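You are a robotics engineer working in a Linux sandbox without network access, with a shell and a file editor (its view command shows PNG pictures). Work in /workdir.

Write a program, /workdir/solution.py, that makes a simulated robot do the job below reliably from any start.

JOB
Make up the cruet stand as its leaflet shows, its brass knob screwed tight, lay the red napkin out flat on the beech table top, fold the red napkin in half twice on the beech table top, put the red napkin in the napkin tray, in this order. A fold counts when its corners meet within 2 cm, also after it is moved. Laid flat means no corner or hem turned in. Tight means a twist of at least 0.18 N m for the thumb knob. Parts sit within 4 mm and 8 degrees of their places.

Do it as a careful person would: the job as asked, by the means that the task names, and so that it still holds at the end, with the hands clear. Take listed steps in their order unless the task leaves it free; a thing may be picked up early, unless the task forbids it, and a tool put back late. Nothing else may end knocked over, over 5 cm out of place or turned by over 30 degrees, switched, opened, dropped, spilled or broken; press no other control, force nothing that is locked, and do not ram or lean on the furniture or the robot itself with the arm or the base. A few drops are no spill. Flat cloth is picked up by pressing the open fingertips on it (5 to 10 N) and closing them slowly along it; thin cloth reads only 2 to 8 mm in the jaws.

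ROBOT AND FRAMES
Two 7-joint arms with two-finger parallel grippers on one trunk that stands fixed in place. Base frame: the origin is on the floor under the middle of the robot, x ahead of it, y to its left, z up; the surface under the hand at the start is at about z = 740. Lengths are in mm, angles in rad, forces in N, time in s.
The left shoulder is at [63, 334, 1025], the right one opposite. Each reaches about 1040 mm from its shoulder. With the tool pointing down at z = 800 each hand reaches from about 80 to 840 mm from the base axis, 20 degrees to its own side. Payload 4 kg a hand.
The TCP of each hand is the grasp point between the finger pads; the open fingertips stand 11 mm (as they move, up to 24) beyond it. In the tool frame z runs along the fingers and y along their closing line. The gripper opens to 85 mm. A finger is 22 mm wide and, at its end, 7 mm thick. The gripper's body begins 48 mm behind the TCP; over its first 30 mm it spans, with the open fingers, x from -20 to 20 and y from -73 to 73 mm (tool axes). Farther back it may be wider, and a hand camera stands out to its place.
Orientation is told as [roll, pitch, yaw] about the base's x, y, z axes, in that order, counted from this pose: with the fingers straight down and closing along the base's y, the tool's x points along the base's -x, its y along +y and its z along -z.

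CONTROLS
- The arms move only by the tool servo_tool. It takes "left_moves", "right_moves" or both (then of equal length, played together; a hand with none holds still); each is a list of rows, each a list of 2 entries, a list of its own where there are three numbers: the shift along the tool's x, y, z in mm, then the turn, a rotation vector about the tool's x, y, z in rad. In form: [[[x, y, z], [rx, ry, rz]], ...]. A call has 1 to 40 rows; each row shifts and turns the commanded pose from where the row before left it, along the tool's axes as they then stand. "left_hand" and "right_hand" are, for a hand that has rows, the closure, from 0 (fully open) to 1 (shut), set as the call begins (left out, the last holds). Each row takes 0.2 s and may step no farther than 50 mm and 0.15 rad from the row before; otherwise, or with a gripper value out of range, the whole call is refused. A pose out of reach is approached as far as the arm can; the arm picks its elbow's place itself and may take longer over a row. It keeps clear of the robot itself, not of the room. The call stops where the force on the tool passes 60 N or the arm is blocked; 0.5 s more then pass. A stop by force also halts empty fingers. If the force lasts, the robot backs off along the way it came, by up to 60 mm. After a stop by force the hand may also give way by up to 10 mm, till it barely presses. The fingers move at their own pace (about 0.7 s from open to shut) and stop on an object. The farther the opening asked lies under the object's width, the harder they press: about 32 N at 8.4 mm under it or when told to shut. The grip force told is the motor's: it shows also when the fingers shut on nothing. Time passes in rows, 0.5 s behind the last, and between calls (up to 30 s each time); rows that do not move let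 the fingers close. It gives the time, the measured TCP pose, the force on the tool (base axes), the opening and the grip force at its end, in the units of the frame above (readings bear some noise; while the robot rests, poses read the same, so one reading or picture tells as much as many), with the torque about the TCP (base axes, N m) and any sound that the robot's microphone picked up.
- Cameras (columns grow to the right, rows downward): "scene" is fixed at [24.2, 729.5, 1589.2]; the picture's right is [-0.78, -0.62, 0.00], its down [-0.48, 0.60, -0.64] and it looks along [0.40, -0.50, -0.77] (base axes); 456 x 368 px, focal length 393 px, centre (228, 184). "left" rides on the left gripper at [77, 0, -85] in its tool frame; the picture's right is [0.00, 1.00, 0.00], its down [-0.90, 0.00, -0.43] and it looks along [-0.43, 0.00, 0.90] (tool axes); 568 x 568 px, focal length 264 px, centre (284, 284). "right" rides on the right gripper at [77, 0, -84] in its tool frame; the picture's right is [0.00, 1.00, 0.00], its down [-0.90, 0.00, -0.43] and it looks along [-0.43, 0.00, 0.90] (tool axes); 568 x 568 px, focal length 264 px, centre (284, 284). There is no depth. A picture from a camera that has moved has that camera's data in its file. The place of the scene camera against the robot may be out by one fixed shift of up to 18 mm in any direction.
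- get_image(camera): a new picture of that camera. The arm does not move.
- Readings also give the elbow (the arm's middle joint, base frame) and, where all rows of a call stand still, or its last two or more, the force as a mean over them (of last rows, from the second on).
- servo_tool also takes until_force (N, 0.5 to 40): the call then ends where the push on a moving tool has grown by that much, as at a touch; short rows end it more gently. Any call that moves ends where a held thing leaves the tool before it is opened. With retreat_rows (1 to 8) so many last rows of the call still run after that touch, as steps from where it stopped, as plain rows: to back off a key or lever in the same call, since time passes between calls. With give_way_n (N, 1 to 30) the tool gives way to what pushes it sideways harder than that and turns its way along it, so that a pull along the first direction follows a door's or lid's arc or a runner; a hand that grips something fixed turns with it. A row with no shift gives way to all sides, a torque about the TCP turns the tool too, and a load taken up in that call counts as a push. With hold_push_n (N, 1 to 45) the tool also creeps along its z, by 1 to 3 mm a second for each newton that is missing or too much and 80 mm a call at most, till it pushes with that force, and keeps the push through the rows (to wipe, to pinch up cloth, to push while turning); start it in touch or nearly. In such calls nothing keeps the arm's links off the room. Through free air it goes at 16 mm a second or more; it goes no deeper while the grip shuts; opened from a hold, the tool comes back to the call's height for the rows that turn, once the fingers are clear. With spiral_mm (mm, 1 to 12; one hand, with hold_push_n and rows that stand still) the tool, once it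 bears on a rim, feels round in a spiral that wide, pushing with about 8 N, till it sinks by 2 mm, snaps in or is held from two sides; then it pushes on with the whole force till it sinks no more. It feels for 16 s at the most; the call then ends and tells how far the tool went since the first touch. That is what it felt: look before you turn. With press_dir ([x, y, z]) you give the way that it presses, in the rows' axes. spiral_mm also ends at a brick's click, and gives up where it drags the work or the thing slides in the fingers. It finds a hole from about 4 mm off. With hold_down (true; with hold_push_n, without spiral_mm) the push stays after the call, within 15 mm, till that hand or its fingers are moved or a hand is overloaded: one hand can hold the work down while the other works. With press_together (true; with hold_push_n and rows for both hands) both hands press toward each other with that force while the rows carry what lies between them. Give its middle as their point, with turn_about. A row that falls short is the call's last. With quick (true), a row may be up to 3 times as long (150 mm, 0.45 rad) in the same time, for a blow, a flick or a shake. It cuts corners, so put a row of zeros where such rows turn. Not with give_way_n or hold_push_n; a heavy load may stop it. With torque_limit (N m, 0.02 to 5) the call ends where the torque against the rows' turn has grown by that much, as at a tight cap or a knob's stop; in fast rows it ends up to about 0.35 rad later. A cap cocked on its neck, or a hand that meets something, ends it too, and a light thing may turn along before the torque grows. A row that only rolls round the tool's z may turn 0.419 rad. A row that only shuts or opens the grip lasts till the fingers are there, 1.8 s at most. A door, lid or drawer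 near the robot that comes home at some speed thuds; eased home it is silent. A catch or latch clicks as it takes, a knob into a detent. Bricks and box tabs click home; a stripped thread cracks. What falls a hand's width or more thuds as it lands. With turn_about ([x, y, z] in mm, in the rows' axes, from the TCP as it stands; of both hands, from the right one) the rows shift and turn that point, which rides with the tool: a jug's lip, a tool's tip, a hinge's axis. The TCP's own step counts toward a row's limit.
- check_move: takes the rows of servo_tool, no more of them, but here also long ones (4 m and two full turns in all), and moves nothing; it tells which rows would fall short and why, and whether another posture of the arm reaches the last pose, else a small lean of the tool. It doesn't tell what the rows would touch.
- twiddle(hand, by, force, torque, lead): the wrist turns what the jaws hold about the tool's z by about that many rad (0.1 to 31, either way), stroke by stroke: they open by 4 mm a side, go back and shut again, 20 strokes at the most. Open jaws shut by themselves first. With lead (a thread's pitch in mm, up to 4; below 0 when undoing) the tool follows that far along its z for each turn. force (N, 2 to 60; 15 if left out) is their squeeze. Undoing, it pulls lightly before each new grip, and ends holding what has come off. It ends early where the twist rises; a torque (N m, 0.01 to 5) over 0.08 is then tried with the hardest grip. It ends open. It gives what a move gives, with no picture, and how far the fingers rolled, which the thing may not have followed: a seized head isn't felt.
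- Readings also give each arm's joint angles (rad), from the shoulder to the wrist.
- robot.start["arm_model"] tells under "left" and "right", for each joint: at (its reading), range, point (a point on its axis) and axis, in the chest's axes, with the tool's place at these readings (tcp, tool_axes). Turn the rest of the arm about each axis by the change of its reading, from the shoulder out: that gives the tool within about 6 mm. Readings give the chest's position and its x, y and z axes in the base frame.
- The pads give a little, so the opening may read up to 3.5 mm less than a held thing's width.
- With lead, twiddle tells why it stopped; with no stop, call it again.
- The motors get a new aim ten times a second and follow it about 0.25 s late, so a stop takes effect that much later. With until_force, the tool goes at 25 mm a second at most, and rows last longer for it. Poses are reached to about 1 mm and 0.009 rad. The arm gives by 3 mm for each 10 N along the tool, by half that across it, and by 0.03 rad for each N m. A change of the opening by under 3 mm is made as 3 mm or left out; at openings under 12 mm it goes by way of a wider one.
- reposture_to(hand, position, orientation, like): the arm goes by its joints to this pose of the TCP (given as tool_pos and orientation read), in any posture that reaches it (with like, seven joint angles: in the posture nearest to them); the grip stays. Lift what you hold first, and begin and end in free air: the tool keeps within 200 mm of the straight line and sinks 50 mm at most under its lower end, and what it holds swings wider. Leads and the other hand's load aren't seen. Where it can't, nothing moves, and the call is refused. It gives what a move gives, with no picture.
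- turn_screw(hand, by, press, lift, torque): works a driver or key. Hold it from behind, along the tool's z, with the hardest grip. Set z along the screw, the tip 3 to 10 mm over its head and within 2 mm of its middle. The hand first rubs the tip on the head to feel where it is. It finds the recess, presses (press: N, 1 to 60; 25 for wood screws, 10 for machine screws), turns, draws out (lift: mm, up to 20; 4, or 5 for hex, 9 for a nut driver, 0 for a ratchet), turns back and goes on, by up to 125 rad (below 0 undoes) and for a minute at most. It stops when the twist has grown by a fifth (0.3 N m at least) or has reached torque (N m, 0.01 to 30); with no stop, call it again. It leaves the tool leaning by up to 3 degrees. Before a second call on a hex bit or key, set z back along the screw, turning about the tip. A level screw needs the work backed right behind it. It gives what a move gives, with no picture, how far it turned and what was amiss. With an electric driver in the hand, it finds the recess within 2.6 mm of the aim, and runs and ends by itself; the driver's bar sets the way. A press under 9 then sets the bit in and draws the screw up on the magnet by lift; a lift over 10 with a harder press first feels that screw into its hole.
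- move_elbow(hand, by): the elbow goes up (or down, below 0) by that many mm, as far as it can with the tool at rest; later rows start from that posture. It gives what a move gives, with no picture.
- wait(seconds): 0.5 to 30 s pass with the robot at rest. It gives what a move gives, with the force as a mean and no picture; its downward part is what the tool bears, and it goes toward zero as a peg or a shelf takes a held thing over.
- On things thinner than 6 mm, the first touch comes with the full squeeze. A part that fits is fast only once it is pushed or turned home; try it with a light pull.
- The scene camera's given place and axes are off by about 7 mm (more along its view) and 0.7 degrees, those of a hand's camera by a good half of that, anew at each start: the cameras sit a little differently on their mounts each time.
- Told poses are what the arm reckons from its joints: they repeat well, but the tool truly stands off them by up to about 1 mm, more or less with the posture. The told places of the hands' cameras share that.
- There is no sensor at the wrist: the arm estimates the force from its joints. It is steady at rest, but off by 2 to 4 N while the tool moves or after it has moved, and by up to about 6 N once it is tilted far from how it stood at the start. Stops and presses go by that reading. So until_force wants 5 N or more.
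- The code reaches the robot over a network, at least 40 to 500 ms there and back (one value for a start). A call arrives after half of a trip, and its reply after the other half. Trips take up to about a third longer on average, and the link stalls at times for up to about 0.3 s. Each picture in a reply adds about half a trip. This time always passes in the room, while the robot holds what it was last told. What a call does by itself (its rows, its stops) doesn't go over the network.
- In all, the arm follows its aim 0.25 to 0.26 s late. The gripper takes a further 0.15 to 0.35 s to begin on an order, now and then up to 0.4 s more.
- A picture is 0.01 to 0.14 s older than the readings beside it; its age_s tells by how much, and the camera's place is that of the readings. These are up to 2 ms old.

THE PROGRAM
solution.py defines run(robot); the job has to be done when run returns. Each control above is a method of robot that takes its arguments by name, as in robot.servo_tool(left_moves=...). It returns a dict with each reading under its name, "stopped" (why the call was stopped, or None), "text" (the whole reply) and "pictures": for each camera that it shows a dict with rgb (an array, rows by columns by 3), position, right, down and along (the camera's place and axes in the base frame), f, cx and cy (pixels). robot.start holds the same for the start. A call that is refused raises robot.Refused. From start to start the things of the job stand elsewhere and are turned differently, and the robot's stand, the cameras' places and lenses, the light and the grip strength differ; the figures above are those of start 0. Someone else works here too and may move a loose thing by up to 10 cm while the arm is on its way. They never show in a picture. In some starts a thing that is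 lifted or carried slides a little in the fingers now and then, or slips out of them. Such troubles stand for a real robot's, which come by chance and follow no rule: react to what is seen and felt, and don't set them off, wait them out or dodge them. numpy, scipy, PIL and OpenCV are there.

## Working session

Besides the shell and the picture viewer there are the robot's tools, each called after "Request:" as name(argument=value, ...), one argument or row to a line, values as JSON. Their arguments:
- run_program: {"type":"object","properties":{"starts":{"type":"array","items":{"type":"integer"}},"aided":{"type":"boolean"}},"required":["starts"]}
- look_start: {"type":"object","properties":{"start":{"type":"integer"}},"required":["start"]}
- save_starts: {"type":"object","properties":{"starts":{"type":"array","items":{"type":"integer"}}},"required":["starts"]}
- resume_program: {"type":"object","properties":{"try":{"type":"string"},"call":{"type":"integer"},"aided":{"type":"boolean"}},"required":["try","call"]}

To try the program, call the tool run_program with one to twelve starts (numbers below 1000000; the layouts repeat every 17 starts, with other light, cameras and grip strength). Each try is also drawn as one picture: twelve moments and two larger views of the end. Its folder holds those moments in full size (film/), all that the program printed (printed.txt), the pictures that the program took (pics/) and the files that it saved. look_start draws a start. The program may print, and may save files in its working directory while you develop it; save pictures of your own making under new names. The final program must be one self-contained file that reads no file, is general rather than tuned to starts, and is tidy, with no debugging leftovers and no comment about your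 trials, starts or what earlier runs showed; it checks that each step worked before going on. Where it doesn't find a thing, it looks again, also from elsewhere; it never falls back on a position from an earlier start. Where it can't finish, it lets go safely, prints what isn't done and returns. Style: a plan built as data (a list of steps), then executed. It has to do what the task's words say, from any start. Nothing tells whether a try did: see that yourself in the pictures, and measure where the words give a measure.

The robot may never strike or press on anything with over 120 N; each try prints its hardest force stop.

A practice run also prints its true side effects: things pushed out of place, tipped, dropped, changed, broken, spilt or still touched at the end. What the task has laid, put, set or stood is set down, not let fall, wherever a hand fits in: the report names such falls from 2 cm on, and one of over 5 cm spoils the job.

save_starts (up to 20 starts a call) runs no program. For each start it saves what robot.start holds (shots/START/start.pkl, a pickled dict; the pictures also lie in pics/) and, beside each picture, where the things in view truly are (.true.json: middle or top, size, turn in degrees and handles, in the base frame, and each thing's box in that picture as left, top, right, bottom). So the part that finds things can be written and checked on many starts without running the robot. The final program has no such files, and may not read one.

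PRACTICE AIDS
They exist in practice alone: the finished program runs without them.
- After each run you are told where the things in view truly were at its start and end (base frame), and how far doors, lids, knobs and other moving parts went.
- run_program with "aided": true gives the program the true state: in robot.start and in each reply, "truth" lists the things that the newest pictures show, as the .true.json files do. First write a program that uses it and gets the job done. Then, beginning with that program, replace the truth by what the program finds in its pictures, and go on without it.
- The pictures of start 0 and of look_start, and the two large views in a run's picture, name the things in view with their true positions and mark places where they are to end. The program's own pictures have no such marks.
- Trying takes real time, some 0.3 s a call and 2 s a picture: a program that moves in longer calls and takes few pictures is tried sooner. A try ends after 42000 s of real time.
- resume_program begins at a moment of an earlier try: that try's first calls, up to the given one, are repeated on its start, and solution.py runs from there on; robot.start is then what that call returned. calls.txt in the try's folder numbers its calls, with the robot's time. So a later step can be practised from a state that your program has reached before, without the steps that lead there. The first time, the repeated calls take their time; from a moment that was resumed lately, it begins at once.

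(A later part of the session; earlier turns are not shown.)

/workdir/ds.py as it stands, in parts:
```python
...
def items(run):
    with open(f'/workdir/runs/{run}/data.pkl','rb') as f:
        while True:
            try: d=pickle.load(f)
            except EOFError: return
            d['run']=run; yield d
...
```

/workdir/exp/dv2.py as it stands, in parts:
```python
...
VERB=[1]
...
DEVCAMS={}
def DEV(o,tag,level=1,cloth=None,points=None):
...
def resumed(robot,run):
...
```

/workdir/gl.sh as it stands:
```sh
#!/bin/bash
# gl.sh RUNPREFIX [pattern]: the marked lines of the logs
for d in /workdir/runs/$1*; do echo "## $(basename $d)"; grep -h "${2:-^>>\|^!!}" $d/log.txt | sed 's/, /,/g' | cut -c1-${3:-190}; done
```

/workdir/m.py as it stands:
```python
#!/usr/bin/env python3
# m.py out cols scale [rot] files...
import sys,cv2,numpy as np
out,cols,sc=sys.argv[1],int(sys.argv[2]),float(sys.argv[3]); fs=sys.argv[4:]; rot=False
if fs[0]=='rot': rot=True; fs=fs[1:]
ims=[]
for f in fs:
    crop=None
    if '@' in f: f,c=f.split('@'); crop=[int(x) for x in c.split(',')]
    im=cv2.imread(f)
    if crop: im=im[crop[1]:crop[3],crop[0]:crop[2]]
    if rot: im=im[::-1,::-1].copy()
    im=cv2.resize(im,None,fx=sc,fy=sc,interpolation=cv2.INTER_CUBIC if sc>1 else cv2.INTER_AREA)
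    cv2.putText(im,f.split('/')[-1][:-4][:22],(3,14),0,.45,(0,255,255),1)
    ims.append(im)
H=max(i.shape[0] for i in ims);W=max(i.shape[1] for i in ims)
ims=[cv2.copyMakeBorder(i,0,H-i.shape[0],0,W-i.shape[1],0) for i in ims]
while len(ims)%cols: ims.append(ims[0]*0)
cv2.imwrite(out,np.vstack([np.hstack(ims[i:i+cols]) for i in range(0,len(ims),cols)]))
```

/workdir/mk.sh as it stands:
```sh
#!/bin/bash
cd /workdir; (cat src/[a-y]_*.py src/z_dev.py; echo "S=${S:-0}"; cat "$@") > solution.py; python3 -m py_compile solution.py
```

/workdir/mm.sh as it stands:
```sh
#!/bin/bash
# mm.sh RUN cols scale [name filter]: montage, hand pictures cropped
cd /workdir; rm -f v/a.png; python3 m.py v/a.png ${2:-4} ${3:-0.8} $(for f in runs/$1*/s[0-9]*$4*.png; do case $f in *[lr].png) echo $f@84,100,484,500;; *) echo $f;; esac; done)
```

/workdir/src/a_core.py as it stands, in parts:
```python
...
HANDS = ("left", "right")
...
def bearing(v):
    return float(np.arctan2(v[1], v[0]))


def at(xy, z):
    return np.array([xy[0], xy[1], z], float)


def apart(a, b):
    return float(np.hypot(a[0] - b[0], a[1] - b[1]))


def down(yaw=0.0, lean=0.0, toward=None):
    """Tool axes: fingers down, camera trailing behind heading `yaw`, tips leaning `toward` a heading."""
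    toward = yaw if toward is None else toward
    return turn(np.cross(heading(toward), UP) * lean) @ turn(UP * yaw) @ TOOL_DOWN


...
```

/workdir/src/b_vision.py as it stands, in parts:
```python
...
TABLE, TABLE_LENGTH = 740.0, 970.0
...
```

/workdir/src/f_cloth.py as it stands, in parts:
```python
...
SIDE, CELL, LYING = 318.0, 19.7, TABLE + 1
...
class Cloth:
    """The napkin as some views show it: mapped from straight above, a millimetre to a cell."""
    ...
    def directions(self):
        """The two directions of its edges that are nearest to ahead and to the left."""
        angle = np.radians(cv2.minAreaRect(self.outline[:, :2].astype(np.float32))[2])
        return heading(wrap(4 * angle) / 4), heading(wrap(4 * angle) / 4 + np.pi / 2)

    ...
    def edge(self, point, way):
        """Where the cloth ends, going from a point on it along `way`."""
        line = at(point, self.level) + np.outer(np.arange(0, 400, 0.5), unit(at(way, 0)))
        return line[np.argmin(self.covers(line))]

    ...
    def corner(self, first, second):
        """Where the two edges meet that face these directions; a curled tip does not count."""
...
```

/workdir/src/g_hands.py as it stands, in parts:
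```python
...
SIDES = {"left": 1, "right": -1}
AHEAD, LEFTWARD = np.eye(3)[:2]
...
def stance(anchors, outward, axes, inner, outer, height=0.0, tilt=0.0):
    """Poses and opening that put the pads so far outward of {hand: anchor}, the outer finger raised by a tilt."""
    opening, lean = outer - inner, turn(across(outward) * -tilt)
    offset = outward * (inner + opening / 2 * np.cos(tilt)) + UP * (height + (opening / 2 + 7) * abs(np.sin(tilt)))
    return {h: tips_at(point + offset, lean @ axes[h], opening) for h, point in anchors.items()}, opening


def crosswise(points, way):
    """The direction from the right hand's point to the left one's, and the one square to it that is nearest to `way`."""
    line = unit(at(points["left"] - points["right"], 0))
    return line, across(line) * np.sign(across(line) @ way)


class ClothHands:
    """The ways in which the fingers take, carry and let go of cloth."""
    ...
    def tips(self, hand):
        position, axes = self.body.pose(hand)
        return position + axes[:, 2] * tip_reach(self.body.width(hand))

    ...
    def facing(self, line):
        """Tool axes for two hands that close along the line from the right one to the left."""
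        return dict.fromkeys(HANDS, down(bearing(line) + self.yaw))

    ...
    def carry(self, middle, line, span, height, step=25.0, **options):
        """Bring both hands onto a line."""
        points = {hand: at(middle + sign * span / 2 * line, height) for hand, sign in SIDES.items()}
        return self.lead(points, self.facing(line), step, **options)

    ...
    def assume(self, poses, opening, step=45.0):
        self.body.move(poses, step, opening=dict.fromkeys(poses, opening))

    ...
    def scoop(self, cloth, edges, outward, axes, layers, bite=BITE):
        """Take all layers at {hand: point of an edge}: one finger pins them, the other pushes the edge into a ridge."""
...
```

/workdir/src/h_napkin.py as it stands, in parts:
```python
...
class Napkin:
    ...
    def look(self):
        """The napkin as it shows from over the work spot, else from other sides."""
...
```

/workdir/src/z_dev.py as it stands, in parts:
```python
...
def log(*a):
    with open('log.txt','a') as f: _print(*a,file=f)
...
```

```bash
cd /workdir; cat src/e_cruet.py
```

```text
# ---------------------------------------------------------------- making up the cruet stand

PAD = 12.0
YAWS = np.radians(np.arange(0, 360, 7.5))
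TIP_LEAN = np.radians(62)
THREAD_LEAD = 1.5
KNOB_TORQUES = (0.3, 0.3, 0.3, 0.24, 0.24, 0.22, 0.22)


class Cruet:
    """The left hand's work on the cruet stand."""

    hand = "left"

    def __init__(self, place):
        self.place, self.body = place, place.body
        self.stand, self.board, self.held = None, np.zeros((0, 3)), None
        self.loose, self.fitted, self.mirages, self.surveys = {}, [], [], 0

    # ---- looking

    def survey(self):
        """Look over the left half of the table from four sides, each time from a little elsewhere."""
        place, eye = self.place, self.place.eyes[self.hand]
        aside = 45 * heading(2.4 * self.surveys) * min(self.surveys, 1)
        self.surveys += 1
        place.park("right")
        views = [place.view_from(self.hand, aside + [x, y, 1090], down(0, lean))
                 for x, y, lean in ((420, 470, 0), (420, 110, 0), (610, 110, 0.2), (610, 470, 0.2))]
        if self.stand is None:
            calibrate(eye, views)
            stand = find_stand(views)
            place.table = Table(views, stand)
            close = [place.view_from(self.hand, at(stand.middle - 20 * heading(yaw), 930), down(yaw))
                     for yaw in (0, 2.1, -2.1)]
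            stand = read_wells(close, find_stand(close[-1:]))
            unmoved = [view for view in views + close if fit_stand([view], stand)[1] > 60]
            self.stand = refine_mount(eye, stand, views, unmoved)
        else:
            self.stand = find_stand(views, self.stand)
        self.loose = {}
        for shape in SHAPES:
            part = None if shape in self.fitted else self.search(views, shape)
            if part:
                self.loose[shape] = part
        if POST in self.loose and self.loose[POST].foot[2] > BOARD_TOP - 4:
            self.board = fit_board(views, self.loose[POST])

    def search(self, views, shape, near=None):
        """Find a loose part on the table, else on the stand."""
        def allowed(points):
            fine = self.place.table.may_bear(points) & ((self.stand.outside_by(points) < 4) == on_stand)
            if near is not None:
                fine &= np.linalg.norm((points - near)[..., :2], axis=-1) < 140
            others = [part for part in self.loose.values() if part.shape is not shape] + self.fitted_parts()
            for other in others + [part for part in self.mirages if part.shape is shape]:
                for share in (-0.3, 0, 0.3):
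                    along = other.middle + other.axis * share * other.shape.height
                    fine &= np.linalg.norm((points - along)[..., :2], axis=-1) > other.shape.radius + 6
            return fine

        for on_stand, grounds in ((False, [TABLE, BOARD_TOP] if shape is POST else [TABLE]),
                                  (True, [STAND_TOP, WELL_FLOOR])):
            part = find_part(views, shape, allowed, grounds)
            if part or near is not None and self.stand.outside_by(near) > 30:
                return part
        return None

    def views_around(self, point, height):
        """Three pictures of a place: from either side, and last from over it."""
        return [self.place.view_from(self.hand, at(point + offset, height), TOOL_DOWN)
                for offset in ([10, -75, 0], [10, 75, 0], [0, 0, 0])]

    def examine(self, shape):
        """Find a loose part and take a close look at it."""
        for _ in range(5):
            if shape not in self.loose:
                self.survey()
            rough = self.loose.pop(shape, None)
            if rough is None:
                continue
            views = self.views_around(rough.middle, CLEAR + 14)
            found = self.search(views, shape, near=rough.middle)
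            if found and apart(found.middle, rough.middle) < 30:
                part = study_part(views, found)
                if shape is KNOB and part.toppled and not part.inverted and part.axis @ rough.axis < 0:
                    part = Part(shape, part.middle, -part.swing, part.score)
                if part.score > 0.35 and min(part.shows_in([view]) for view in views) > 0.1:
                    self.loose[shape] = part
                    return part
                self.mirages.append(found)
            elif found:
                self.loose[shape] = found
        self.mirages = []
        raise Failed(f"the {shape.name} was not found")

    def home(self, shape):
        """A part as it sits when it is fitted."""
        if shape in BOTTLES:
            return Part(shape, self.stand.seat(shape.tint) + UP * shape.height / 2)
        return Part(shape, self.stand.middle + UP * (shape.height / 2 + (POST.height if shape is KNOB else 0)))

    def fitted_parts(self):
        return [self.home(shape) for shape in self.fitted]

    def look_at_stand(self):
        views = self.views_around(self.stand.middle - [25, 0, 0], 950)
        try:
            self.stand = find_stand(views, self.stand)
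        except Failed:
            self.survey()
            views = self.views_around(self.stand.middle - [25, 0, 0], 950)
            self.stand = find_stand(views, self.stand)
        return views

    def is_home(self, views, shape):
        home = self.home(shape)
        part = fit_outline(views, home, np.eye(3), [1, 1, 3, FIXED, FIXED], (5, 3, 2))
        return part.score + 0.4 * part.shows_in(views) > 0.48 and np.linalg.norm(part.middle - home.middle) < 5

    # ---- choosing poses

    def obstacles(self, without):
        parts = [part for part in (*self.loose.values(), *self.fitted_parts()) if part.shape is not without]
        return np.vstack([self.stand.cloud(), self.board, self.place.table.leaflet_cloud()]
                         + [part.cloud() for part in parts])

    def rate(self, poses, opening, cloud):
        """How good these poses are for the hand, by room around it, reach and wrist; below 0 is no good."""
        arm, worth, wrist = self.body.arms[self.hand], [], []
        for index, (position, axes) in enumerate(poses):
            near = cloud[np.linalg.norm(cloud - position, axis=1) < 330]
            room = clearance(position, axes, opening, near) if len(near) else np.inf
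            if room < 1.5 or arm.stretch(position, axes) > 0.99:
                return -1.0
            joints, miss = self.body.foresee(self.hand, poses[:index + 1])
            worth.append(20 + min(room, 12) - min(miss, 30) - 30 * max(abs(joints[5]) - 1.85, 0))
            wrist.append(joints[6])
        winding = abs(wrap((max(wrist) + min(wrist)) / 2)) + np.ptp(wrist) / 2
        return min(worth) - 30 * max(winding - 2.6, 0)

    def grip_pose(self, part, axes):
        """The pose that has a part's gripping place between the pads, with the fingers off the ground."""
        shape = part.shape
        height = shape.height - shape.grip_height if part.inverted else shape.grip_height
        position = part.foot + part.axis * height - PAD * axes[:, 2]
        ground = max(part.middle[2] - shape.half_height(part.tilt), TABLE)
        return at(position, max(position[2], ground + 2.5 + droop(axes, 2 * shape.radius))), axes

    def grip_from_above(self, part, leans=(0.0,), rises=(0.0,)):
        outward = bearing(part.middle - self.body.arms[self.hand].shoulder)
        lying = 0.3 < part.tilt < 2.8
        yaws = bearing(part.axis) + np.add.outer([0, np.pi], [-0.2, 0, 0.2]).ravel() if lying else YAWS
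        cloud, opening = self.obstacles(part.shape), 2 * part.shape.radius + 18
        for lean, rise in itertools.product(leans, rises):
            options = [self.grip_pose(part.moved(UP * rise, np.eye(3)), down(yaw, lean, outward)) for yaw in yaws]
            rated = [(self.rate([pose], opening, cloud) + np.cos(yaw) - 40 * abs(pose[1][2, 1]) * (not lying)
                      - 10 * abs(pose[1][:, 1] @ part.axis) * lying, pose) for yaw, pose in zip(yaws, options)]
            worth, pose = max(rated, key=lambda option: option[0])
            if worth > 5:
                return pose
        return None

    def tipping(self, part, way, cloud):
        """The worth, the grip and the last pose for tipping a part so that its end along `way` comes down."""
        shape = part.shape
        grip = self.grip_pose(part, down(way + np.pi, TIP_LEAN, way))
        swing = turn(np.cross(UP, heading(way)) * np.pi / 2)
        after = (grip[0] + UP * max(shape.grip_height - shape.radius, 3), swing @ grip[1])
        return self.rate([grip, after], 2 * shape.radius + 18, cloud), grip, after

    def tipping_ways(self, spot):
        """The headings in which the arm can tip a thing: about at right angles to its reach."""
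        return bearing(spot - self.body.arms[self.hand].shoulder) + np.array([-1.2, -0.8, -1.6, 1.2, 0.8, 1.6])

    def best_tipping(self, part):
        """Hover over a part ready to tip it where it lies; None if the arm can't do that there."""
        ways = self.tipping_ways(part.middle) if part.inverted else [bearing(-part.axis)]
        cloud = self.obstacles(part.shape)
        options = sorted((self.tipping(part, way, cloud) for way in ways), key=lambda option: -option[0])
        for worth, grip, after in options[:2]:
            if worth > 25:
                self.hover(part, grip, then=[after])
                if self.body.reaches(self.hand, [grip, (grip[0] + 60 * UP, grip[1]), (grip[0] + 60 * UP, after[1]), after]):
                    return grip, after
        return None

    def free_spots(self, cloud, here):
        """A few other places on the table with much room around them, at an easy reach; the best first."""
        table = self.place.table
        spots = mesh(np.arange(table.front + 90, table.leaflet_foot - 80, 20),
                     np.arange(table.left - 520, table.left - 60, 20), TABLE).reshape(-1, 3)
        room = np.linalg.norm(spots[:, None, :2] - cloud[None, ::3, :2], axis=2).min(1)
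        reach = np.linalg.norm((spots - self.body.arms[self.hand].shoulder)[:, :2], axis=1)
        chosen = [here]
        for index in np.argsort(np.maximum(np.abs(reach - 510) - 60, 0) - np.minimum(room, 110)):
            if len(chosen) < 9 and room[index] > 45 and all(apart(spots[index], other) > 55 for other in chosen):
                chosen.append(spots[index])
        if len(chosen) == 1:
            raise Failed("there is no free spot on the table")
        return chosen[1:]

    # ---- handling

    def in_hand(self):
        position, axes = self.body.pose(self.hand)
        return self.held.moved(position, axes)

    def hold(self, part):
        position, axes = self.body.pose(self.hand)
        self.held = part.moved(-axes.T @ position, axes.T)

    def check_width(self, shape):
        if not -8 < self.body.width(self.hand) - 2 * shape.radius < 9:
            raise Failed(f"the {shape.name} is not between the fingers")

    def hover(self, part, grip, then=()):
        self.place.travel(self.hand, *grip, CLEAR + droop(grip[1], 0), opening=2 * part.shape.radius + 18, then=then)

    def pick_up(self, part, grip):
        """Take a part that the hand hovers over."""
        body, place, hand, shape = self.body, self.place, self.hand, part.shape
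        position, axes = grip
        place.lower(hand, position, axes)
        body.settle(hand, position, axes)
        views = [place.look(hand)]
        seen = fit_outline(views, part, np.eye(3), [3, 3, FIXED, FIXED, FIXED])
        if seen.shows_in(views) < 0.15 or apart(seen.middle, part.middle) > 6:
            raise Failed(f"the {shape.name} is no longer where it was")
        if apart(seen.middle, part.middle) < 2.5:
            seen = part
        body.settle(hand, position + seen.middle - part.middle, axes)
        body.jaws(hand, 0)
        self.check_width(shape)
        del self.loose[shape]
        self.hold(seen)
        self.held = self.held.moved([0, -self.held.middle[1], 0], np.eye(3))
        body.shift(hand, 25 * UP, step=10)
        self.check_width(shape)

    def carry(self, position, axes):
        """Bring the held part over a position, above all else on the table."""
        level = CLEAR + max(np.linalg.norm(self.held.cloud(), axis=1).max(), droop(axes, 0))
        self.place.travel(self.hand, position, axes, level)
        self.check_width(self.held.shape)

    def release(self):
        self.body.jaws(self.hand, 2 * self.held.shape.radius + 14)
        self.held = None
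        position, axes = self.body.aim[self.hand]
        above = at(position, max(position[2] + 15, CLEAR + droop(axes, 0)))
        self.body.go(self.hand, above, self.body.leaning(self.hand, above, axes, 0.99), step=25)

    def touch_down(self, lowest, highest, force=6):
        """Lower the hand till the part bears, which it can between two heights of the TCP; gives the height."""
        height = np.inf
        for _ in range(6):
            touched = self.body.go(self.hand, at(self.body.aim[self.hand][0], lowest), until_force=force)
            before, height = height, self.body.pose(self.hand)[0][2]
            if not touched or height < highest or before - height < 3:
                break
        return height

    def set_down(self, spot, axes):
        """Put the held part on the table at a spot, with the hand in these axes."""
        part = self.held.moved(np.zeros(3), axes)
        position = at(spot, TABLE + part.shape.half_height(part.tilt)) - part.middle
        self.place.lower(self.hand, at(position, min(position[2] + 45, self.body.aim[self.hand][0][2])), axes)
        self.touch_down(position[2] - 12, position[2] + 8)
        self.loose[part.shape] = self.in_hand()
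        self.release()

    def put_aside(self):
        """Take the held part to a free spot; unless it is upright, to one where it can be tipped up."""
        part, axes = self.in_hand(), self.body.aim[self.hand][1]
        shape, cloud = part.shape, self.obstacles(part.shape)
        spots = self.free_spots(cloud, part.middle)
        spot = spots[0]
        if part.toppled:
            def worth(option):
                middles, swings = resting(shape, np.array([[*option[0][:2], option[1] + np.pi]]), TABLE, np.pi / 2)
                return round(self.tipping(Part(shape, middles[0], swings[0]), option[1], cloud)[0])

            spot, way = max(((spot, way) for spot in spots for way in self.tipping_ways(spot)), key=worth)
            if not part.inverted:
                axes = turn(UP * (way - bearing(-part.axis))) @ axes
        self.carry(at(spot - axes @ self.held.middle, CLEAR), axes)
        self.set_down(spot, axes)

    def fetch(self, shape):
        """Get a part upright into the hand, first standing it up or bringing it in reach if need be."""
        for _ in range(7):
            part = self.examine(shape)
            upright = part.tilt < 0.1 and part.score > (0.7 if shape is KNOB else 0.45)
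            grip = self.grip_from_above(part) if upright else None
            if grip:
                self.hover(part, grip)
                return self.pick_up(part, grip)
            tip = self.best_tipping(part) if part.toppled else None
            if tip:
                grip, (_, tipped) = tip
                self.pick_up(part, grip)
                self.body.shift(self.hand, 35 * UP, step=15)
                try:
                    self.body.go(self.hand, self.body.aim[self.hand][0], tipped, swing=0.1)
                except OutOfReach:
                    tipped = grip[1]
                self.set_down(part.middle, tipped)
                continue
            grip = self.grip_from_above(part, leans=(0.0, 0.25, 0.5), rises=(0, 5, 10))
            if grip is None:
                raise Failed(f"there is no room for the fingers around the {shape.name}")
            self.hover(part, grip)
            self.pick_up(part, grip)
            self.put_aside()
        raise Failed(f"the {shape.name} would not stand upright")

    def pose_over(self, foot, axes):
        """The TCP position that puts the held part's foot at a point."""
        return foot - axes @ self.held.foot

    def present(self, shape, entry):
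        """Bring the held part's foot just over the place where it goes in, at the height `entry`."""
        cloud, home = self.obstacles(shape), self.home(shape)
        inward = bearing(self.stand.middle - home.middle) if shape in BOTTLES else 0.0

        def worth(yaw):
            poses = [(self.pose_over(at(home.foot, z), down(yaw)), down(yaw)) for z in (home.foot[2], entry + 10)]
            rating = self.rate(poses, 2 * shape.radius + 14, cloud[cloud[:, 2] > STAND_TOP])
            return rating + 4 * np.cos(yaw - inward) if rating > 0 else -9

        yaw = max(YAWS, key=worth)
        if worth(yaw) < 0:
            raise Failed(f"the hand has no way to the place of the {shape.name}")
        axes = down(yaw)
        self.carry(self.pose_over(home.foot, axes), axes)
        view = self.place.look(self.hand)
        self.stand = find_stand([view], self.stand)
        if apart(self.home(shape).middle, home.middle) > 8:
            return self.present(shape, entry)
        slid = max((self.in_hand().moved(-UP * by, np.eye(3)) for by in range(-2, 22, 2)),
                   key=lambda part: fit_outline([view], part, axes, [FIXED] * 5, (2,)).score)
        seen = fit_outline([view], slid, axes, [0.1, FIXED, 3, FIXED, FIXED], (3, 2))
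        if seen.score < (0.33 if shape is KNOB else 0.25):
            raise Failed(f"the {shape.name} has turned in the fingers")
        self.hold(seen)
        position = self.pose_over(at(self.home(shape).foot, entry + 6), axes)
        self.place.lower(self.hand, position, axes)
        self.body.settle(self.hand, position, axes)
        return position[2] - 6

    def insert(self, shape, entry):
        """Lower the held part into its place, feeling for the opening if it meets the rim."""
        rim = self.present(shape, entry)
        seated = rim - entry + self.home(shape).foot[2]
        height = self.touch_down(seated - 8, rim + 4)
        if height > seated + 3:
            self.body.play({self.hand: [self.body.aim[self.hand]] * 2}, hold_push_n=8, spiral_mm=5)
            height = self.touch_down(seated - 8, seated + 4, force=9)
        if height > seated + 22:
            raise Failed(f"the {shape.name} does not go home")

    # ---- steps

    def fit(self, shape):
        """Put the post over the rod, or a bottle into the well of its colour."""
        if shape not in self.loose and self.is_home(self.look_at_stand(), shape):
            return self.fitted.append(shape)
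        self.fetch(shape)
        self.insert(shape, STAND_TOP if shape in BOTTLES else ROD_TOP)
        self.release()
        if not self.is_home(self.look_at_stand(), shape):
            raise Failed(f"the {shape.name} does not sit in its place")
        self.fitted.append(shape)

    def knob_height(self):
        """How far the knob stands over its seat, or None if it isn't on the rod."""
        views, home = self.look_at_stand(), self.home(KNOB)
        rough = max((home.moved(UP * rise, np.eye(3)) for rise in range(0, 15, 2)),
                    key=lambda part: part.shows_in(views, alone=True))
        part = fit_outline(views, rough, np.eye(3), [2, 2, 4, FIXED, FIXED], (4, 3, 2))
        on_rod = part.shows_in(views) > 0.3 and apart(part.middle, home.middle) < 4
        return part.middle[2] - home.middle[2] if on_rod else None

    def twist_knob(self, by, torque=KNOB_TORQUES[0]):
        """Turn the knob on; tells whether it came tight."""
        reply = self.body.call("twiddle", hand=self.hand, by=by, lead=THREAD_LEAD, torque=torque)
        self.body.aim[self.hand] = self.body.pose(self.hand)
        return "torque asked for" in (reply["stopped"] or "")

    def start_knob(self):
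        if KNOB not in self.loose and self.knob_height() is not None:
            return
        self.fetch(KNOB)
        rim = self.present(KNOB, ROD_TOP)
        if self.touch_down(rim - 8, rim + 4, force=5) < rim - 6:
            raise Failed("the knob missed the rod")
        self.twist_knob(9)
        self.release()
        if self.knob_height() is None:
            raise Failed("the knob did not take the thread")

    def tighten_knob(self):
        rise = self.knob_height()
        if rise is None:
            self.start_knob()
            rise = self.knob_height() or 0.0
        position = self.home(KNOB).middle + UP * (rise + PAD + 1)
        self.place.travel(self.hand, position, TOOL_DOWN, ROD_TOP + 55, opening=44)
        self.place.lower(self.hand, position, TOOL_DOWN)
        self.body.settle(self.hand, position, TOOL_DOWN)
        tight = any(self.twist_knob(31, torque) for torque in KNOB_TORQUES[0 if rise > 2 else 2:])
        self.body.shift(self.hand, 45 * UP, step=20)
        rise = self.knob_height()
        if not tight or rise is None or rise > 3.5:
            raise Failed("the knob is not screwed down tight")
        self.fitted = [shape for shape in self.fitted if shape is not KNOB] + [KNOB]

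    def move_stand(self, spot):
        """Carry the stand by its top to a spot, just off the table."""
        body, place, hand = self.body, self.place, self.hand
        top, width = (self.home(KNOB).middle, 2 * KNOB.radius) if KNOB in self.fitted else (at(self.stand.middle, ROD_TOP - 3), 8)
        way = at(spot, 0) - at(top, 0)
        yaw = bearing(top + way / 2 - body.arms[hand].shoulder)
        axes = min((body.leaning(hand, end + 50 * UP, down(yaw)) for end in (top, top + way)), key=lambda r: -r[2, 2])
        position = top - PAD * axes[:, 2] + UP * 11 * abs(axes[2, 0])
        place.travel(hand, position, axes, ROD_TOP + 55, opening=44)
        place.lower(hand, position, axes)
        body.jaws(hand, 0)
        if abs(body.width(hand) - width) > 7:
            raise Failed("the cruet stand is not between the fingers")
        body.shift(hand, 11 * UP, step=4)
        body.shift(hand, way, step=10)
        body.go(hand, position + way, step=4)
        body.jaws(hand, 44)
        body.shift(hand, 45 * UP, step=20)
        self.stand = Stand(top + way, self.stand.angle, self.stand.tints)
        self.look_at_stand()

    def stand_spots(self):
        """Places on the beech top to which the stand can be carried straight, past all that lies about."""
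        table, here = self.place.table, self.stand.middle
        spots = mesh(np.arange(table.front + 100, table.leaflet_foot - 100, 10),
                     np.arange(table.left - 450, table.left - 95, 10), STAND_TOP).reshape(-1, 3)
        cloud = np.vstack([self.board, table.leaflet_cloud()[:1]] + [part.cloud() for part in self.loose.values()])
        axes = turn(UP * (self.stand.angle - np.pi / 4))
        local, ways = (cloud[::2] - here) @ axes, (spots - here) @ axes
        least = np.minimum(np.abs(local[:, :2]).max(1) - 0.5, STAND_HALF + 10)
        free = [(np.abs(local - share * ways[:, None])[..., :2].max(2) > least).all(1) for share in np.linspace(0, 1, 16)]
        return spots[np.all(free, 0)]

    def bring_stand_in_reach(self):
        arm = self.body.arms[self.hand]

        def stretch(middle):
            return max(arm.stretch(at(middle + self.stand.well(index) - self.stand.middle, 860), TOOL_DOWN)
                       for index in range(4))

        if stretch(self.stand.middle) > 0.995:
            spots = [spot for spot in self.stand_spots() if stretch(spot) < 0.97]
            if spots:
                self.move_stand(min(spots, key=lambda spot: apart(spot, self.stand.middle)))

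    def clear_stand_away(self):
        """Move the finished stand to the left, so that the middle of the table is free."""
        arm = self.body.arms[self.hand]
        spots = [spot for spot in self.stand_spots() if arm.stretch(at(spot, 930), TOOL_DOWN) < 0.97]
        if spots:
            best = max(spots, key=lambda spot: spot[1] - 0.1 * apart(spot, self.stand.middle))
            if best[1] > self.stand.middle[1] + 25:
                self.move_stand(best)

    def check(self):
        """Make sure that all parts still sit in their places."""
        views = self.look_at_stand()
        for shape in BOTTLES:
            if not self.is_home(views, shape):
                self.fitted = [other for other in self.fitted if other is not shape]
                self.fit(shape)

    def let_go(self):
        """Set down what the hand still holds and draw it clear; what is known of the parts no longer counts."""
        body, hand = self.body, self.hand
        body.play({hand: [body.aim[hand]] * 3})
        if self.held is not None and body.width(hand) > 8:
            try:
                self.put_aside()
            except Failed:
                self.touch_down(TABLE + 20, TABLE + 30)
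        self.held, self.loose = None, {}
        body.jaws(hand, max(body.width(hand) + 14, 44))
        self.place.withdraw(hand)
```

```bash
cd /workdir; cat > exp/k3.py <<'E'
DEVCAMS.update(down='lr',swept='lr')
VERB[0]=2
def across_axes(line): return {'left':down(bearing(line)),'right':down(bearing(line)+np.pi)}
def brush(self,ahead,level,tab,low=4):
    held,axes={h:at(self.tips(h),level) for h in self.holding},{h:self.body.aim[h][1] for h in self.holding}; self.holding=()
    for inner,height,step in ((-6,4,4),(4,4,4),(14,9,4),(tab-12,7,5),(tab+4,low,5),(tab+4,60,20)):
        self.assume(*stance(held,ahead,axes,inner,inner+40,height),step); DEV(self,'swept' if inner>tab and height<20 else f'u{inner:.0f}_{height}')
ClothHands.brush=brush
def fold1(self,cloth,inset=38,tab=40,shift=7):
    hands,body=self.hands,self.body; ahead,left=cloth.directions()
    corners={k:cloth.corner(-ahead,s*left) for k,s in SIDES.items()}
    line,outward=crosswise(corners,-ahead); hands.facing=across_axes
    edges={h:cloth.edge(corners[h]-s*inset*line-25*outward,outward) for h,s in SIDES.items()}
    hands.scoop(cloth,edges,outward,hands.facing(line),1); DEV(self,'scooped')
    held=[hands.tips(h) for h in HANDS]; start,span=np.mean(held,0),apart(*held)
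    spine=at([max(self.place.table.front+30,340),cloth.middle[1]],LYING)
    hands.carry(start,line,span,TABLE+30)
    hands.carry(spine-15*AHEAD,LEFTWARD,span,TABLE+135,15); DEV(self,'pulled')
    goals={h:spine+159*AHEAD+s*159*LEFTWARD for h,s in SIDES.items()}
    for stops in (((110,95),(70,66)),((54,34),(tab,10))):
        seen={h:Cloth([self.place.look(h)],goals[h],140).corner(AHEAD,s*LEFTWARD) for h,s in SIDES.items()}
        log('>> goals',*(g.round().tolist() for g in seen.values()))
        goals={h:seen[h] if apart(seen[h],goals[h])<(70 if stops[0][0]>100 else 20) else goals[h] for h in HANDS}
        line,ahead=crosswise(goals,AHEAD)
        for back,height in stops:
            hands.carry(sum(goals.values())/2-back*ahead+shift*line,line,span,TABLE+2+height,15)
        DEV(self,'down' if back==tab else f'b{back}')
    hands.brush(ahead,TABLE+4,tab)
def run(robot):
    nk,b=resumed(robot,'094')
    fold1(nk,nk.look())
    cl=nk.look(); DEV(nk,'strip',1,cl)
E
S=4 ./mk.sh exp/dv2.py exp/k3.py; ls runs | tail -15; ./gl.sh 109
```

```text
106_start4
107_start4
108_start0
108_start1
108_start11
108_start13
108_start14
108_start15
108_start2
108_start3
108_start5
108_start6
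108_start7
108_start8
109_start4
## 109_start4
>>   same 0.74 0.03
>>   scooped  #19 [[354,233,751],[356,-79,741],[628,-85,743],[619,221,741]] tips [([359,198,747],2.0),([366,-45,746],9.6)]
>>   pulled   #22 [[325,227,879],[321,-86,867],[515,-107,743],[528,194,741]] tips [([324,191,875],2.0),([325,-51,875],9.6)]
>> goals [535.0,202.0,741.0] [518.0,-103.0,741.0]
>>   b70      #27 [[465,217,811],[444,-95,800],[515,-108,743],[528,194,741]] tips [([463,182,807],2.0),([451,-61,807],9.6)]
>> goals [526.0,202.0,741.0] [455.0,-194.0,741.0]
>>   down     #33 [[484,172,756],[409,-129,747],[517,-112,743],[527,188,741]] tips [([474,138,752],2.0),([431,-101,751],9.9)]
>>   u-6_4    #35 [[493,171,759],[415,-133,744],[517,-112,743],[528,187,741]] tips [([487,135,748],40.0),([445,-104,747],40.0)]
>>   u4_4     #37 [[497,170,758],[419,-133,746],[518,-111,744],[528,187,741]] tips [([497,133,748],40.0),([455,-105,747],40.0)]
>>   u14_9    #39 [[499,169,762],[426,-135,755],[518,-111,743],[528,187,741]] tips [([507,132,753],40.0),([465,-108,752],40.0)]
>>   u28_7    #41 [[522,161,749],[446,-138,760],[518,-111,744],[528,187,741]] tips [([521,130,751],40.0),([479,-110,751],40.0)]
>>   swept    #44 03 [565,149,741] [-37,38,0] 21 [519,-111,744] [-64,-30,18] tips [([537,126,748],40.0),([494,-113,747],40.0)]
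>>   u44_60   #46 03 [564,151,741] [-36,36,0] 21 [519,-111,744] [-51,-36,7] tips [([537,127,804],40.0),([494,-113,804],40.0)]
>> strip call 51 t 952.7 open 0.51 area 0.478 03 [564,151,741] [-36,36,0] 21 [519,-111,744] [-51,-36,7]
```

Request:
resume_program(
  try="096_start4",
  call=429,
  aided=true,
)

```text
start 4: the program ran to its end; ended at 954 s after 51 calls; force stops 0; side effects: none; picture: runs/110_start4/film.png
truly, at the start (base frame, mm): cruet stand middle [565.0, 253.0, 803.0], turned -69.0 degrees; handle post middle [419.0, 491.0, 796.0], turned -93.0 degrees; salt shaker middle [400.0, 207.0, 778.0], turned 45.0 degrees; pepper shaker middle [279.0, 488.0, 778.0], turned 118.0 degrees; sesame oil cruet middle [468.0, 397.0, 784.0], turned -160.0 degrees; rice vinegar cruet middle [373.0, 306.0, 784.0], turned 91.0 degrees; thumb knob middle [346.0, 537.0, 756.0], turned 165.0 degrees; red napkin middle [661.0, -243.0, 770.0], its own corners [[610.0, -124.0, 759.0], [573.0, -307.0, 756.0], [730.0, -357.0, 757.0], [742.0, -178.0, 757.0]], 32% lying open; beech table top top [598.0, 50.0, 740.0], turned -90.0 degrees; napkin tray top [408.0, -270.0, 745.0], turned -90.0 degrees; linen basket middle [659.0, -244.0, 758.0], turned -95.0 degrees; peg board middle [389.0, 492.0, 755.0], turned -93.0 degrees; napkin tray middle [408.0, -270.0, 754.0], turned -90.0 degrees; leaflet middle [800.0, 292.0, 873.0], turned -86.0 degrees
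truly, at the end (base frame, mm): cruet stand middle [563.0, 441.0, 803.0], turned -69.0 degrees; handle post middle [562.0, 441.0, 810.0], turned -75.0 degrees; salt shaker middle [512.0, 462.0, 790.0], turned 30.0 degrees; pepper shaker middle [540.0, 390.0, 790.0], turned -159.0 degrees; sesame oil cruet middle [584.0, 491.0, 796.0], turned 87.0 degrees; rice vinegar cruet middle [614.0, 418.0, 796.0], turned -120.0 degrees; thumb knob middle [563.0, 441.0, 865.0], turned 165.0 degrees; red napkin middle [457.0, 50.0, 743.0], its own corners [[539.0, 208.0, 756.0], [530.0, -103.0, 752.0], [523.0, -107.0, 742.0], [528.0, 204.0, 741.0]], 51% lying open; beech table top top [598.0, 50.0, 740.0], turned -90.0 degrees; napkin tray top [408.0, -270.0, 745.0], turned -90.0 degrees; peg board middle [389.0, 492.0, 755.0], turned -92.0 degrees; leaflet middle [800.0, 292.0, 873.0], turned -86.0 degrees
```

```bash
cd /workdir; ./gl.sh 110; ./mm.sh 110 5 0.7
```

```text
## 110_start4
>>   same 0.74 0.03
>>   scooped  #19 [[357,233,751],[356,-79,741],[629,-84,743],[619,221,741]] tips [([359,197,747],2.0),([366,-45,745],9.3)]
>>   pulled   #22 [[325,226,879],[320,-85,866],[520,-105,743],[527,196,741]] tips [([324,190,875],2.0),([325,-51,875],9.6)]
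>> goals [533.0,203.0,741.0] [522.0,-101.0,741.0]
>>   b70      #27 [[458,217,812],[446,-94,800],[520,-106,743],[527,196,741]] tips [([462,182,808],2.0),([454,-60,808],9.6)]
>> goals [525.0,205.0,741.0] [520.0,-108.0,741.0]
>>   down     #33 30 [526,196,741] [-46,16,15] 21 [520,-106,743] [-52,8,3] tips [([485,177,752],2.0),([481,-65,752],9.6)]
>>   u-6_4    #35 30 [527,201,741] [-44,12,11] 12 [472,-104,744] [49,-2,0] tips [([499,177,749],40.0),([495,-66,748],40.3)]
>>   u4_4     #37 30 [527,200,741] [-34,11,6] 12 [476,-103,745] [46,-4,2] tips [([508,177,748],40.0),([505,-66,748],40.3)]
>>   u14_9    #39 30 [527,200,741] [-29,10,2] 21 [522,-107,748] [-40,6,6] tips [([519,177,753],40.0),([515,-66,753],40.3)]
>>   u28_7    #41 30 [528,203,741] [-16,6,4] 21 [522,-107,746] [-21,7,15] tips [([532,177,751],40.0),([529,-67,751],40.3)]
>>   swept    #44 30 [528,204,740] [-8,5,3] 21 [522,-107,745] [-9,7,21] tips [([549,176,748],40.0),([545,-67,748],40.3)]
>>   u44_60   #46 30 [528,204,741] [11,4,15] 21 [523,-107,742] [7,4,10] tips [([549,177,804],40.0),([545,-66,805],40.3)]
>> strip call 51 t 953.5 open 0.51 area 0.476 30 [528,204,741] [11,4,15] 21 [523,-107,742] [7,4,10]
```

View /workdir/v/a.png

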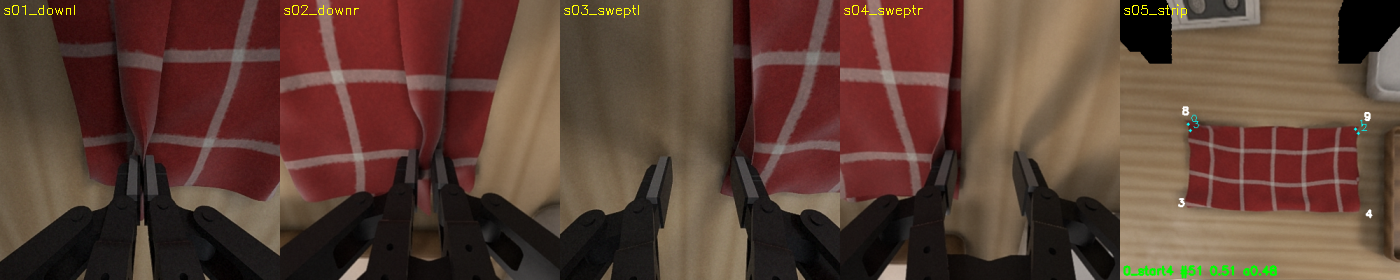

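```bash
cd /workdir; cat exp/old_hands2.txt | head -60; grep -n "def fold" -A45 exp/old_napkin2.txt | head -90; ./gl.sh 084 '^>>' | head -40
```

```text
# ---------------------------------------------------------------- handling cloth

SIDES = {"left": 1, "right": -1}
AHEAD, LEFTWARD = np.eye(3)[:2]
BITE, TAB, LIFT, LEAN = 44.0, 41.0, 4.0, 0.55

# How two hands are turned against the line between them: closing along it, or across it with the cameras in or out.
IN_LINE = {"left": np.pi / 2, "right": np.pi / 2}
CAMERAS_IN = {"left": 0.0, "right": np.pi}
CAMERAS_OUT = {"left": np.pi, "right": 0.0}


def tips_at(point, axes, opening=0.0):
    """The pose that puts the fingertips at a point."""
    return np.asarray(point, float) - axes[:, 2] * tip_reach(opening), axes


def stance(anchors, outward, axes, inner, outer, height=0.0, tilt=0.0):
    """Poses and opening that put the pads so far outward of {hand: anchor}, the outer finger raised by a tilt."""
    opening, lean = outer - inner, turn(across(outward) * -tilt)
    offset = outward * (inner + opening / 2 * np.cos(tilt)) + UP * (height + (opening / 2 + 7) * abs(np.sin(tilt)))
    return {h: tips_at(point + offset, lean @ axes[h], opening) for h, point in anchors.items()}, opening


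def crosswise(points, way):
    """The direction from the right hand's point to the left one's, and the one square to it that is nearest to `way`."""
    line = unit(at(points["left"] - points["right"], 0))
    return line, across(line) * np.sign(across(line) @ way)


class ClothHands:
    """The ways in which the fingers take, carry and let go of cloth."""

    def __init__(self, place):
        self.place, self.body = place, place.body
        self.holding, self.yaws = (), CAMERAS_IN

    def tips(self, hand):
        position, axes = self.body.pose(hand)
        return position + axes[:, 2] * tip_reach(self.body.width(hand))

    def reaching(self, hand, point, axes, opening=0.0):
        """The pose with the fingertips at a point, leaned as far as it takes to reach there."""
        axes = self.body.leaning(hand, tips_at(point, axes, opening)[0], axes, 0.985)
        return tips_at(point, axes, opening)

    def level_axes(self, hand, point, closing):
        """Tool axes that close along a level direction, leaned about it as far as it takes to reach a point."""
        arm = self.body.arms[hand]
        outward = across(closing) * np.sign(across(closing) @ (point - arm.shoulder))
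        leaned = [down(bearing(outward), lean) for lean in np.arange(0, 0.8, 0.04)]
        return next((axes for axes in leaned if arm.stretch(*tips_at(point + 50 * UP, axes)) < 0.98), leaned[-1])

    def facing(self, line):
        """Tool axes for two hands on a line from the right one to the left."""
        return {hand: down(bearing(line) + yaw) for hand, yaw in self.yaws.items()}

    def check_hold(self):
172:    def fold(self, cloth, way, layers, insets, shift=0.0):
173-        """Take the napkin by one end and carry that along `way` onto the other end."""
174-        hands, side, top = self.hands, across(way) * np.sign(across(way).sum()), TABLE + 2 * layers
175-        goals = {h: cloth.corner(way, s * side) for h, s in SIDES.items()}
176-        corners = {h: cloth.corner(-way, s * side) for h, s in SIDES.items()}
177-        first_line, outward = crosswise(corners, -way)
178-        hands.yaws = CAMERAS_IN if layers == 1 else CAMERAS_OUT
179-        edges = {h: cloth.edge(corners[h] - s * insets[h] * first_line - 25 * outward, outward) for h, s in SIDES.items()}
180-        hands.scoop(cloth, edges, outward, hands.facing(first_line), layers)
181-        DEV(self, "scooped")
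182-        held = [hands.tips(hand) for hand in HANDS]
183-        start, span = np.mean(held, 0), apart(*held)
184-
185-        def landing():
186-            line, ahead = crosswise(goals, way)
187-            return (sum(goals.values()) + (insets["right"] - insets["left"]) * line) / 2 - TAB * ahead + shift, line, ahead
188-
189-        end, line, ahead = landing()
190-        for share, height in ((0.08, 28), (0.5, 0.43 * apart(start, end)), (0.8, 66)):
191-            hands.carry(start + share * (end - start), unit(first_line + share * (line - first_line)), span, top + height)
192-        for hand, sign in SIDES.items():
193-            corner = Cloth([self.place.look(hand)], goals[hand], 130, top).corner(ahead, sign * line)
194-            log(">>   again", hand, (corner - goals[hand]).round(1))
195-            if apart(corner, goals[hand]) < 25:
196-                goals[hand] = corner
197-        end, line, ahead = landing()
198-        hands.carry(end - 14 * ahead, line, span, top + 36)
199-        hands.carry(end, line, span, top + 2 * layers + 8, 10)
200-        DEV(self, "down")
201-        hands.unhand(ahead, top + 2 * layers, TAB)
202-
203:    def fold_once(self):
204-        self.fold(self.look(), -AHEAD, 1, dict(left=21, right=21), 6 * LEFTWARD)
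205-        DEV(self, "strip", 1, self.look())
206-
207:    def fold_twice(self):
208-        self.fold(self.look(), LEFTWARD, 2, dict(left=21, right=21))
209-        DEV(self, "packet", 1, self.look())
210-
211-    # ---- stowing
212-
213-    def stow(self):
214-        """Draw the folded napkin by its spine over the tray's rim, low, so that its layers stay together."""
215-        hands, hand, cloth = self.hands, "right", self.look()
216-        self.tray = find_box([self.place.view_from(hand, at(self.tray.middle, 1040), TOOL_DOWN)], TRAY, self.place.table)
217-        line, outward = crosswise({h: cloth.corner(-LEFTWARD, s * AHEAD) for h, s in SIDES.items()}, -LEFTWARD)
218-        hands.scoop(cloth, {hand: cloth.edge(cloth.middle, outward)}, outward, {hand: down(bearing(line))}, 4, 66)
219-        DEV(self, "scooped")
220-        yaw = wrap(4 * self.tray.angle) / 4
221-        way = heading(yaw - np.pi / 2)
222-        hands.lead({hand: hands.tips(hand) + 25 * outward + 30 * UP}, {hand: down(bearing(line))})
223-        for along, height in ((-160, 55), (-50, 60), (25, 45), (35, 12)):
224-            hands.lead({hand: self.tray.middle + along * way + height * UP}, {hand: down(yaw)})
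225-            DEV(self, "drag")
226-        hands.holding = ()
227-        self.body.jaws(hand, 40)
228-        hands.rise([hand], 100)
229-        DEV(self, "stowed", 1, Cloth([self.place.view_from(hand, at(self.tray.middle, 1000), TOOL_DOWN)], self.tray.middle, 200, TRAY.floor + 6))
230-
231-    def let_go(self):
232-        """Lower what the hands still hold onto the table, and draw them clear."""
233-        body, hands = self.body, self.hands
234-        body.play({hand: [body.aim[hand]] * 3 for hand in HANDS})
235-        holding, hands.holding = [hand for hand in hands.holding if 0.8 <= body.width(hand) < 15], ()
236-        if len(holding) == 1 and apart(*map(hands.tips, HANDS)) < 400:
237-            hands.part()
238-            self.place.park("left" if holding == ["right"] else "right")
239-        if holding:
240-            here = {hand: hands.tips(hand) for hand in holding}
241-            middle, axes = np.mean(list(here.values()), 0), {hand: body.aim[hand][1] for hand in holding}
242-            for goal, height in ((self.spot + 60 * AHEAD, max(middle[2], 820)), (self.spot - 100 * AHEAD, TABLE + 18)):
243-                hands.lead({h: at(p - middle + goal, height) for h, p in here.items()}, axes)
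244-        hands.assume(dict(body.aim), 50)
245-        hands.rise(HANDS, 60)
246-        hands.part()
247-        for hand in HANDS:
248-            self.place.withdraw(hand)
## 084_start0
```

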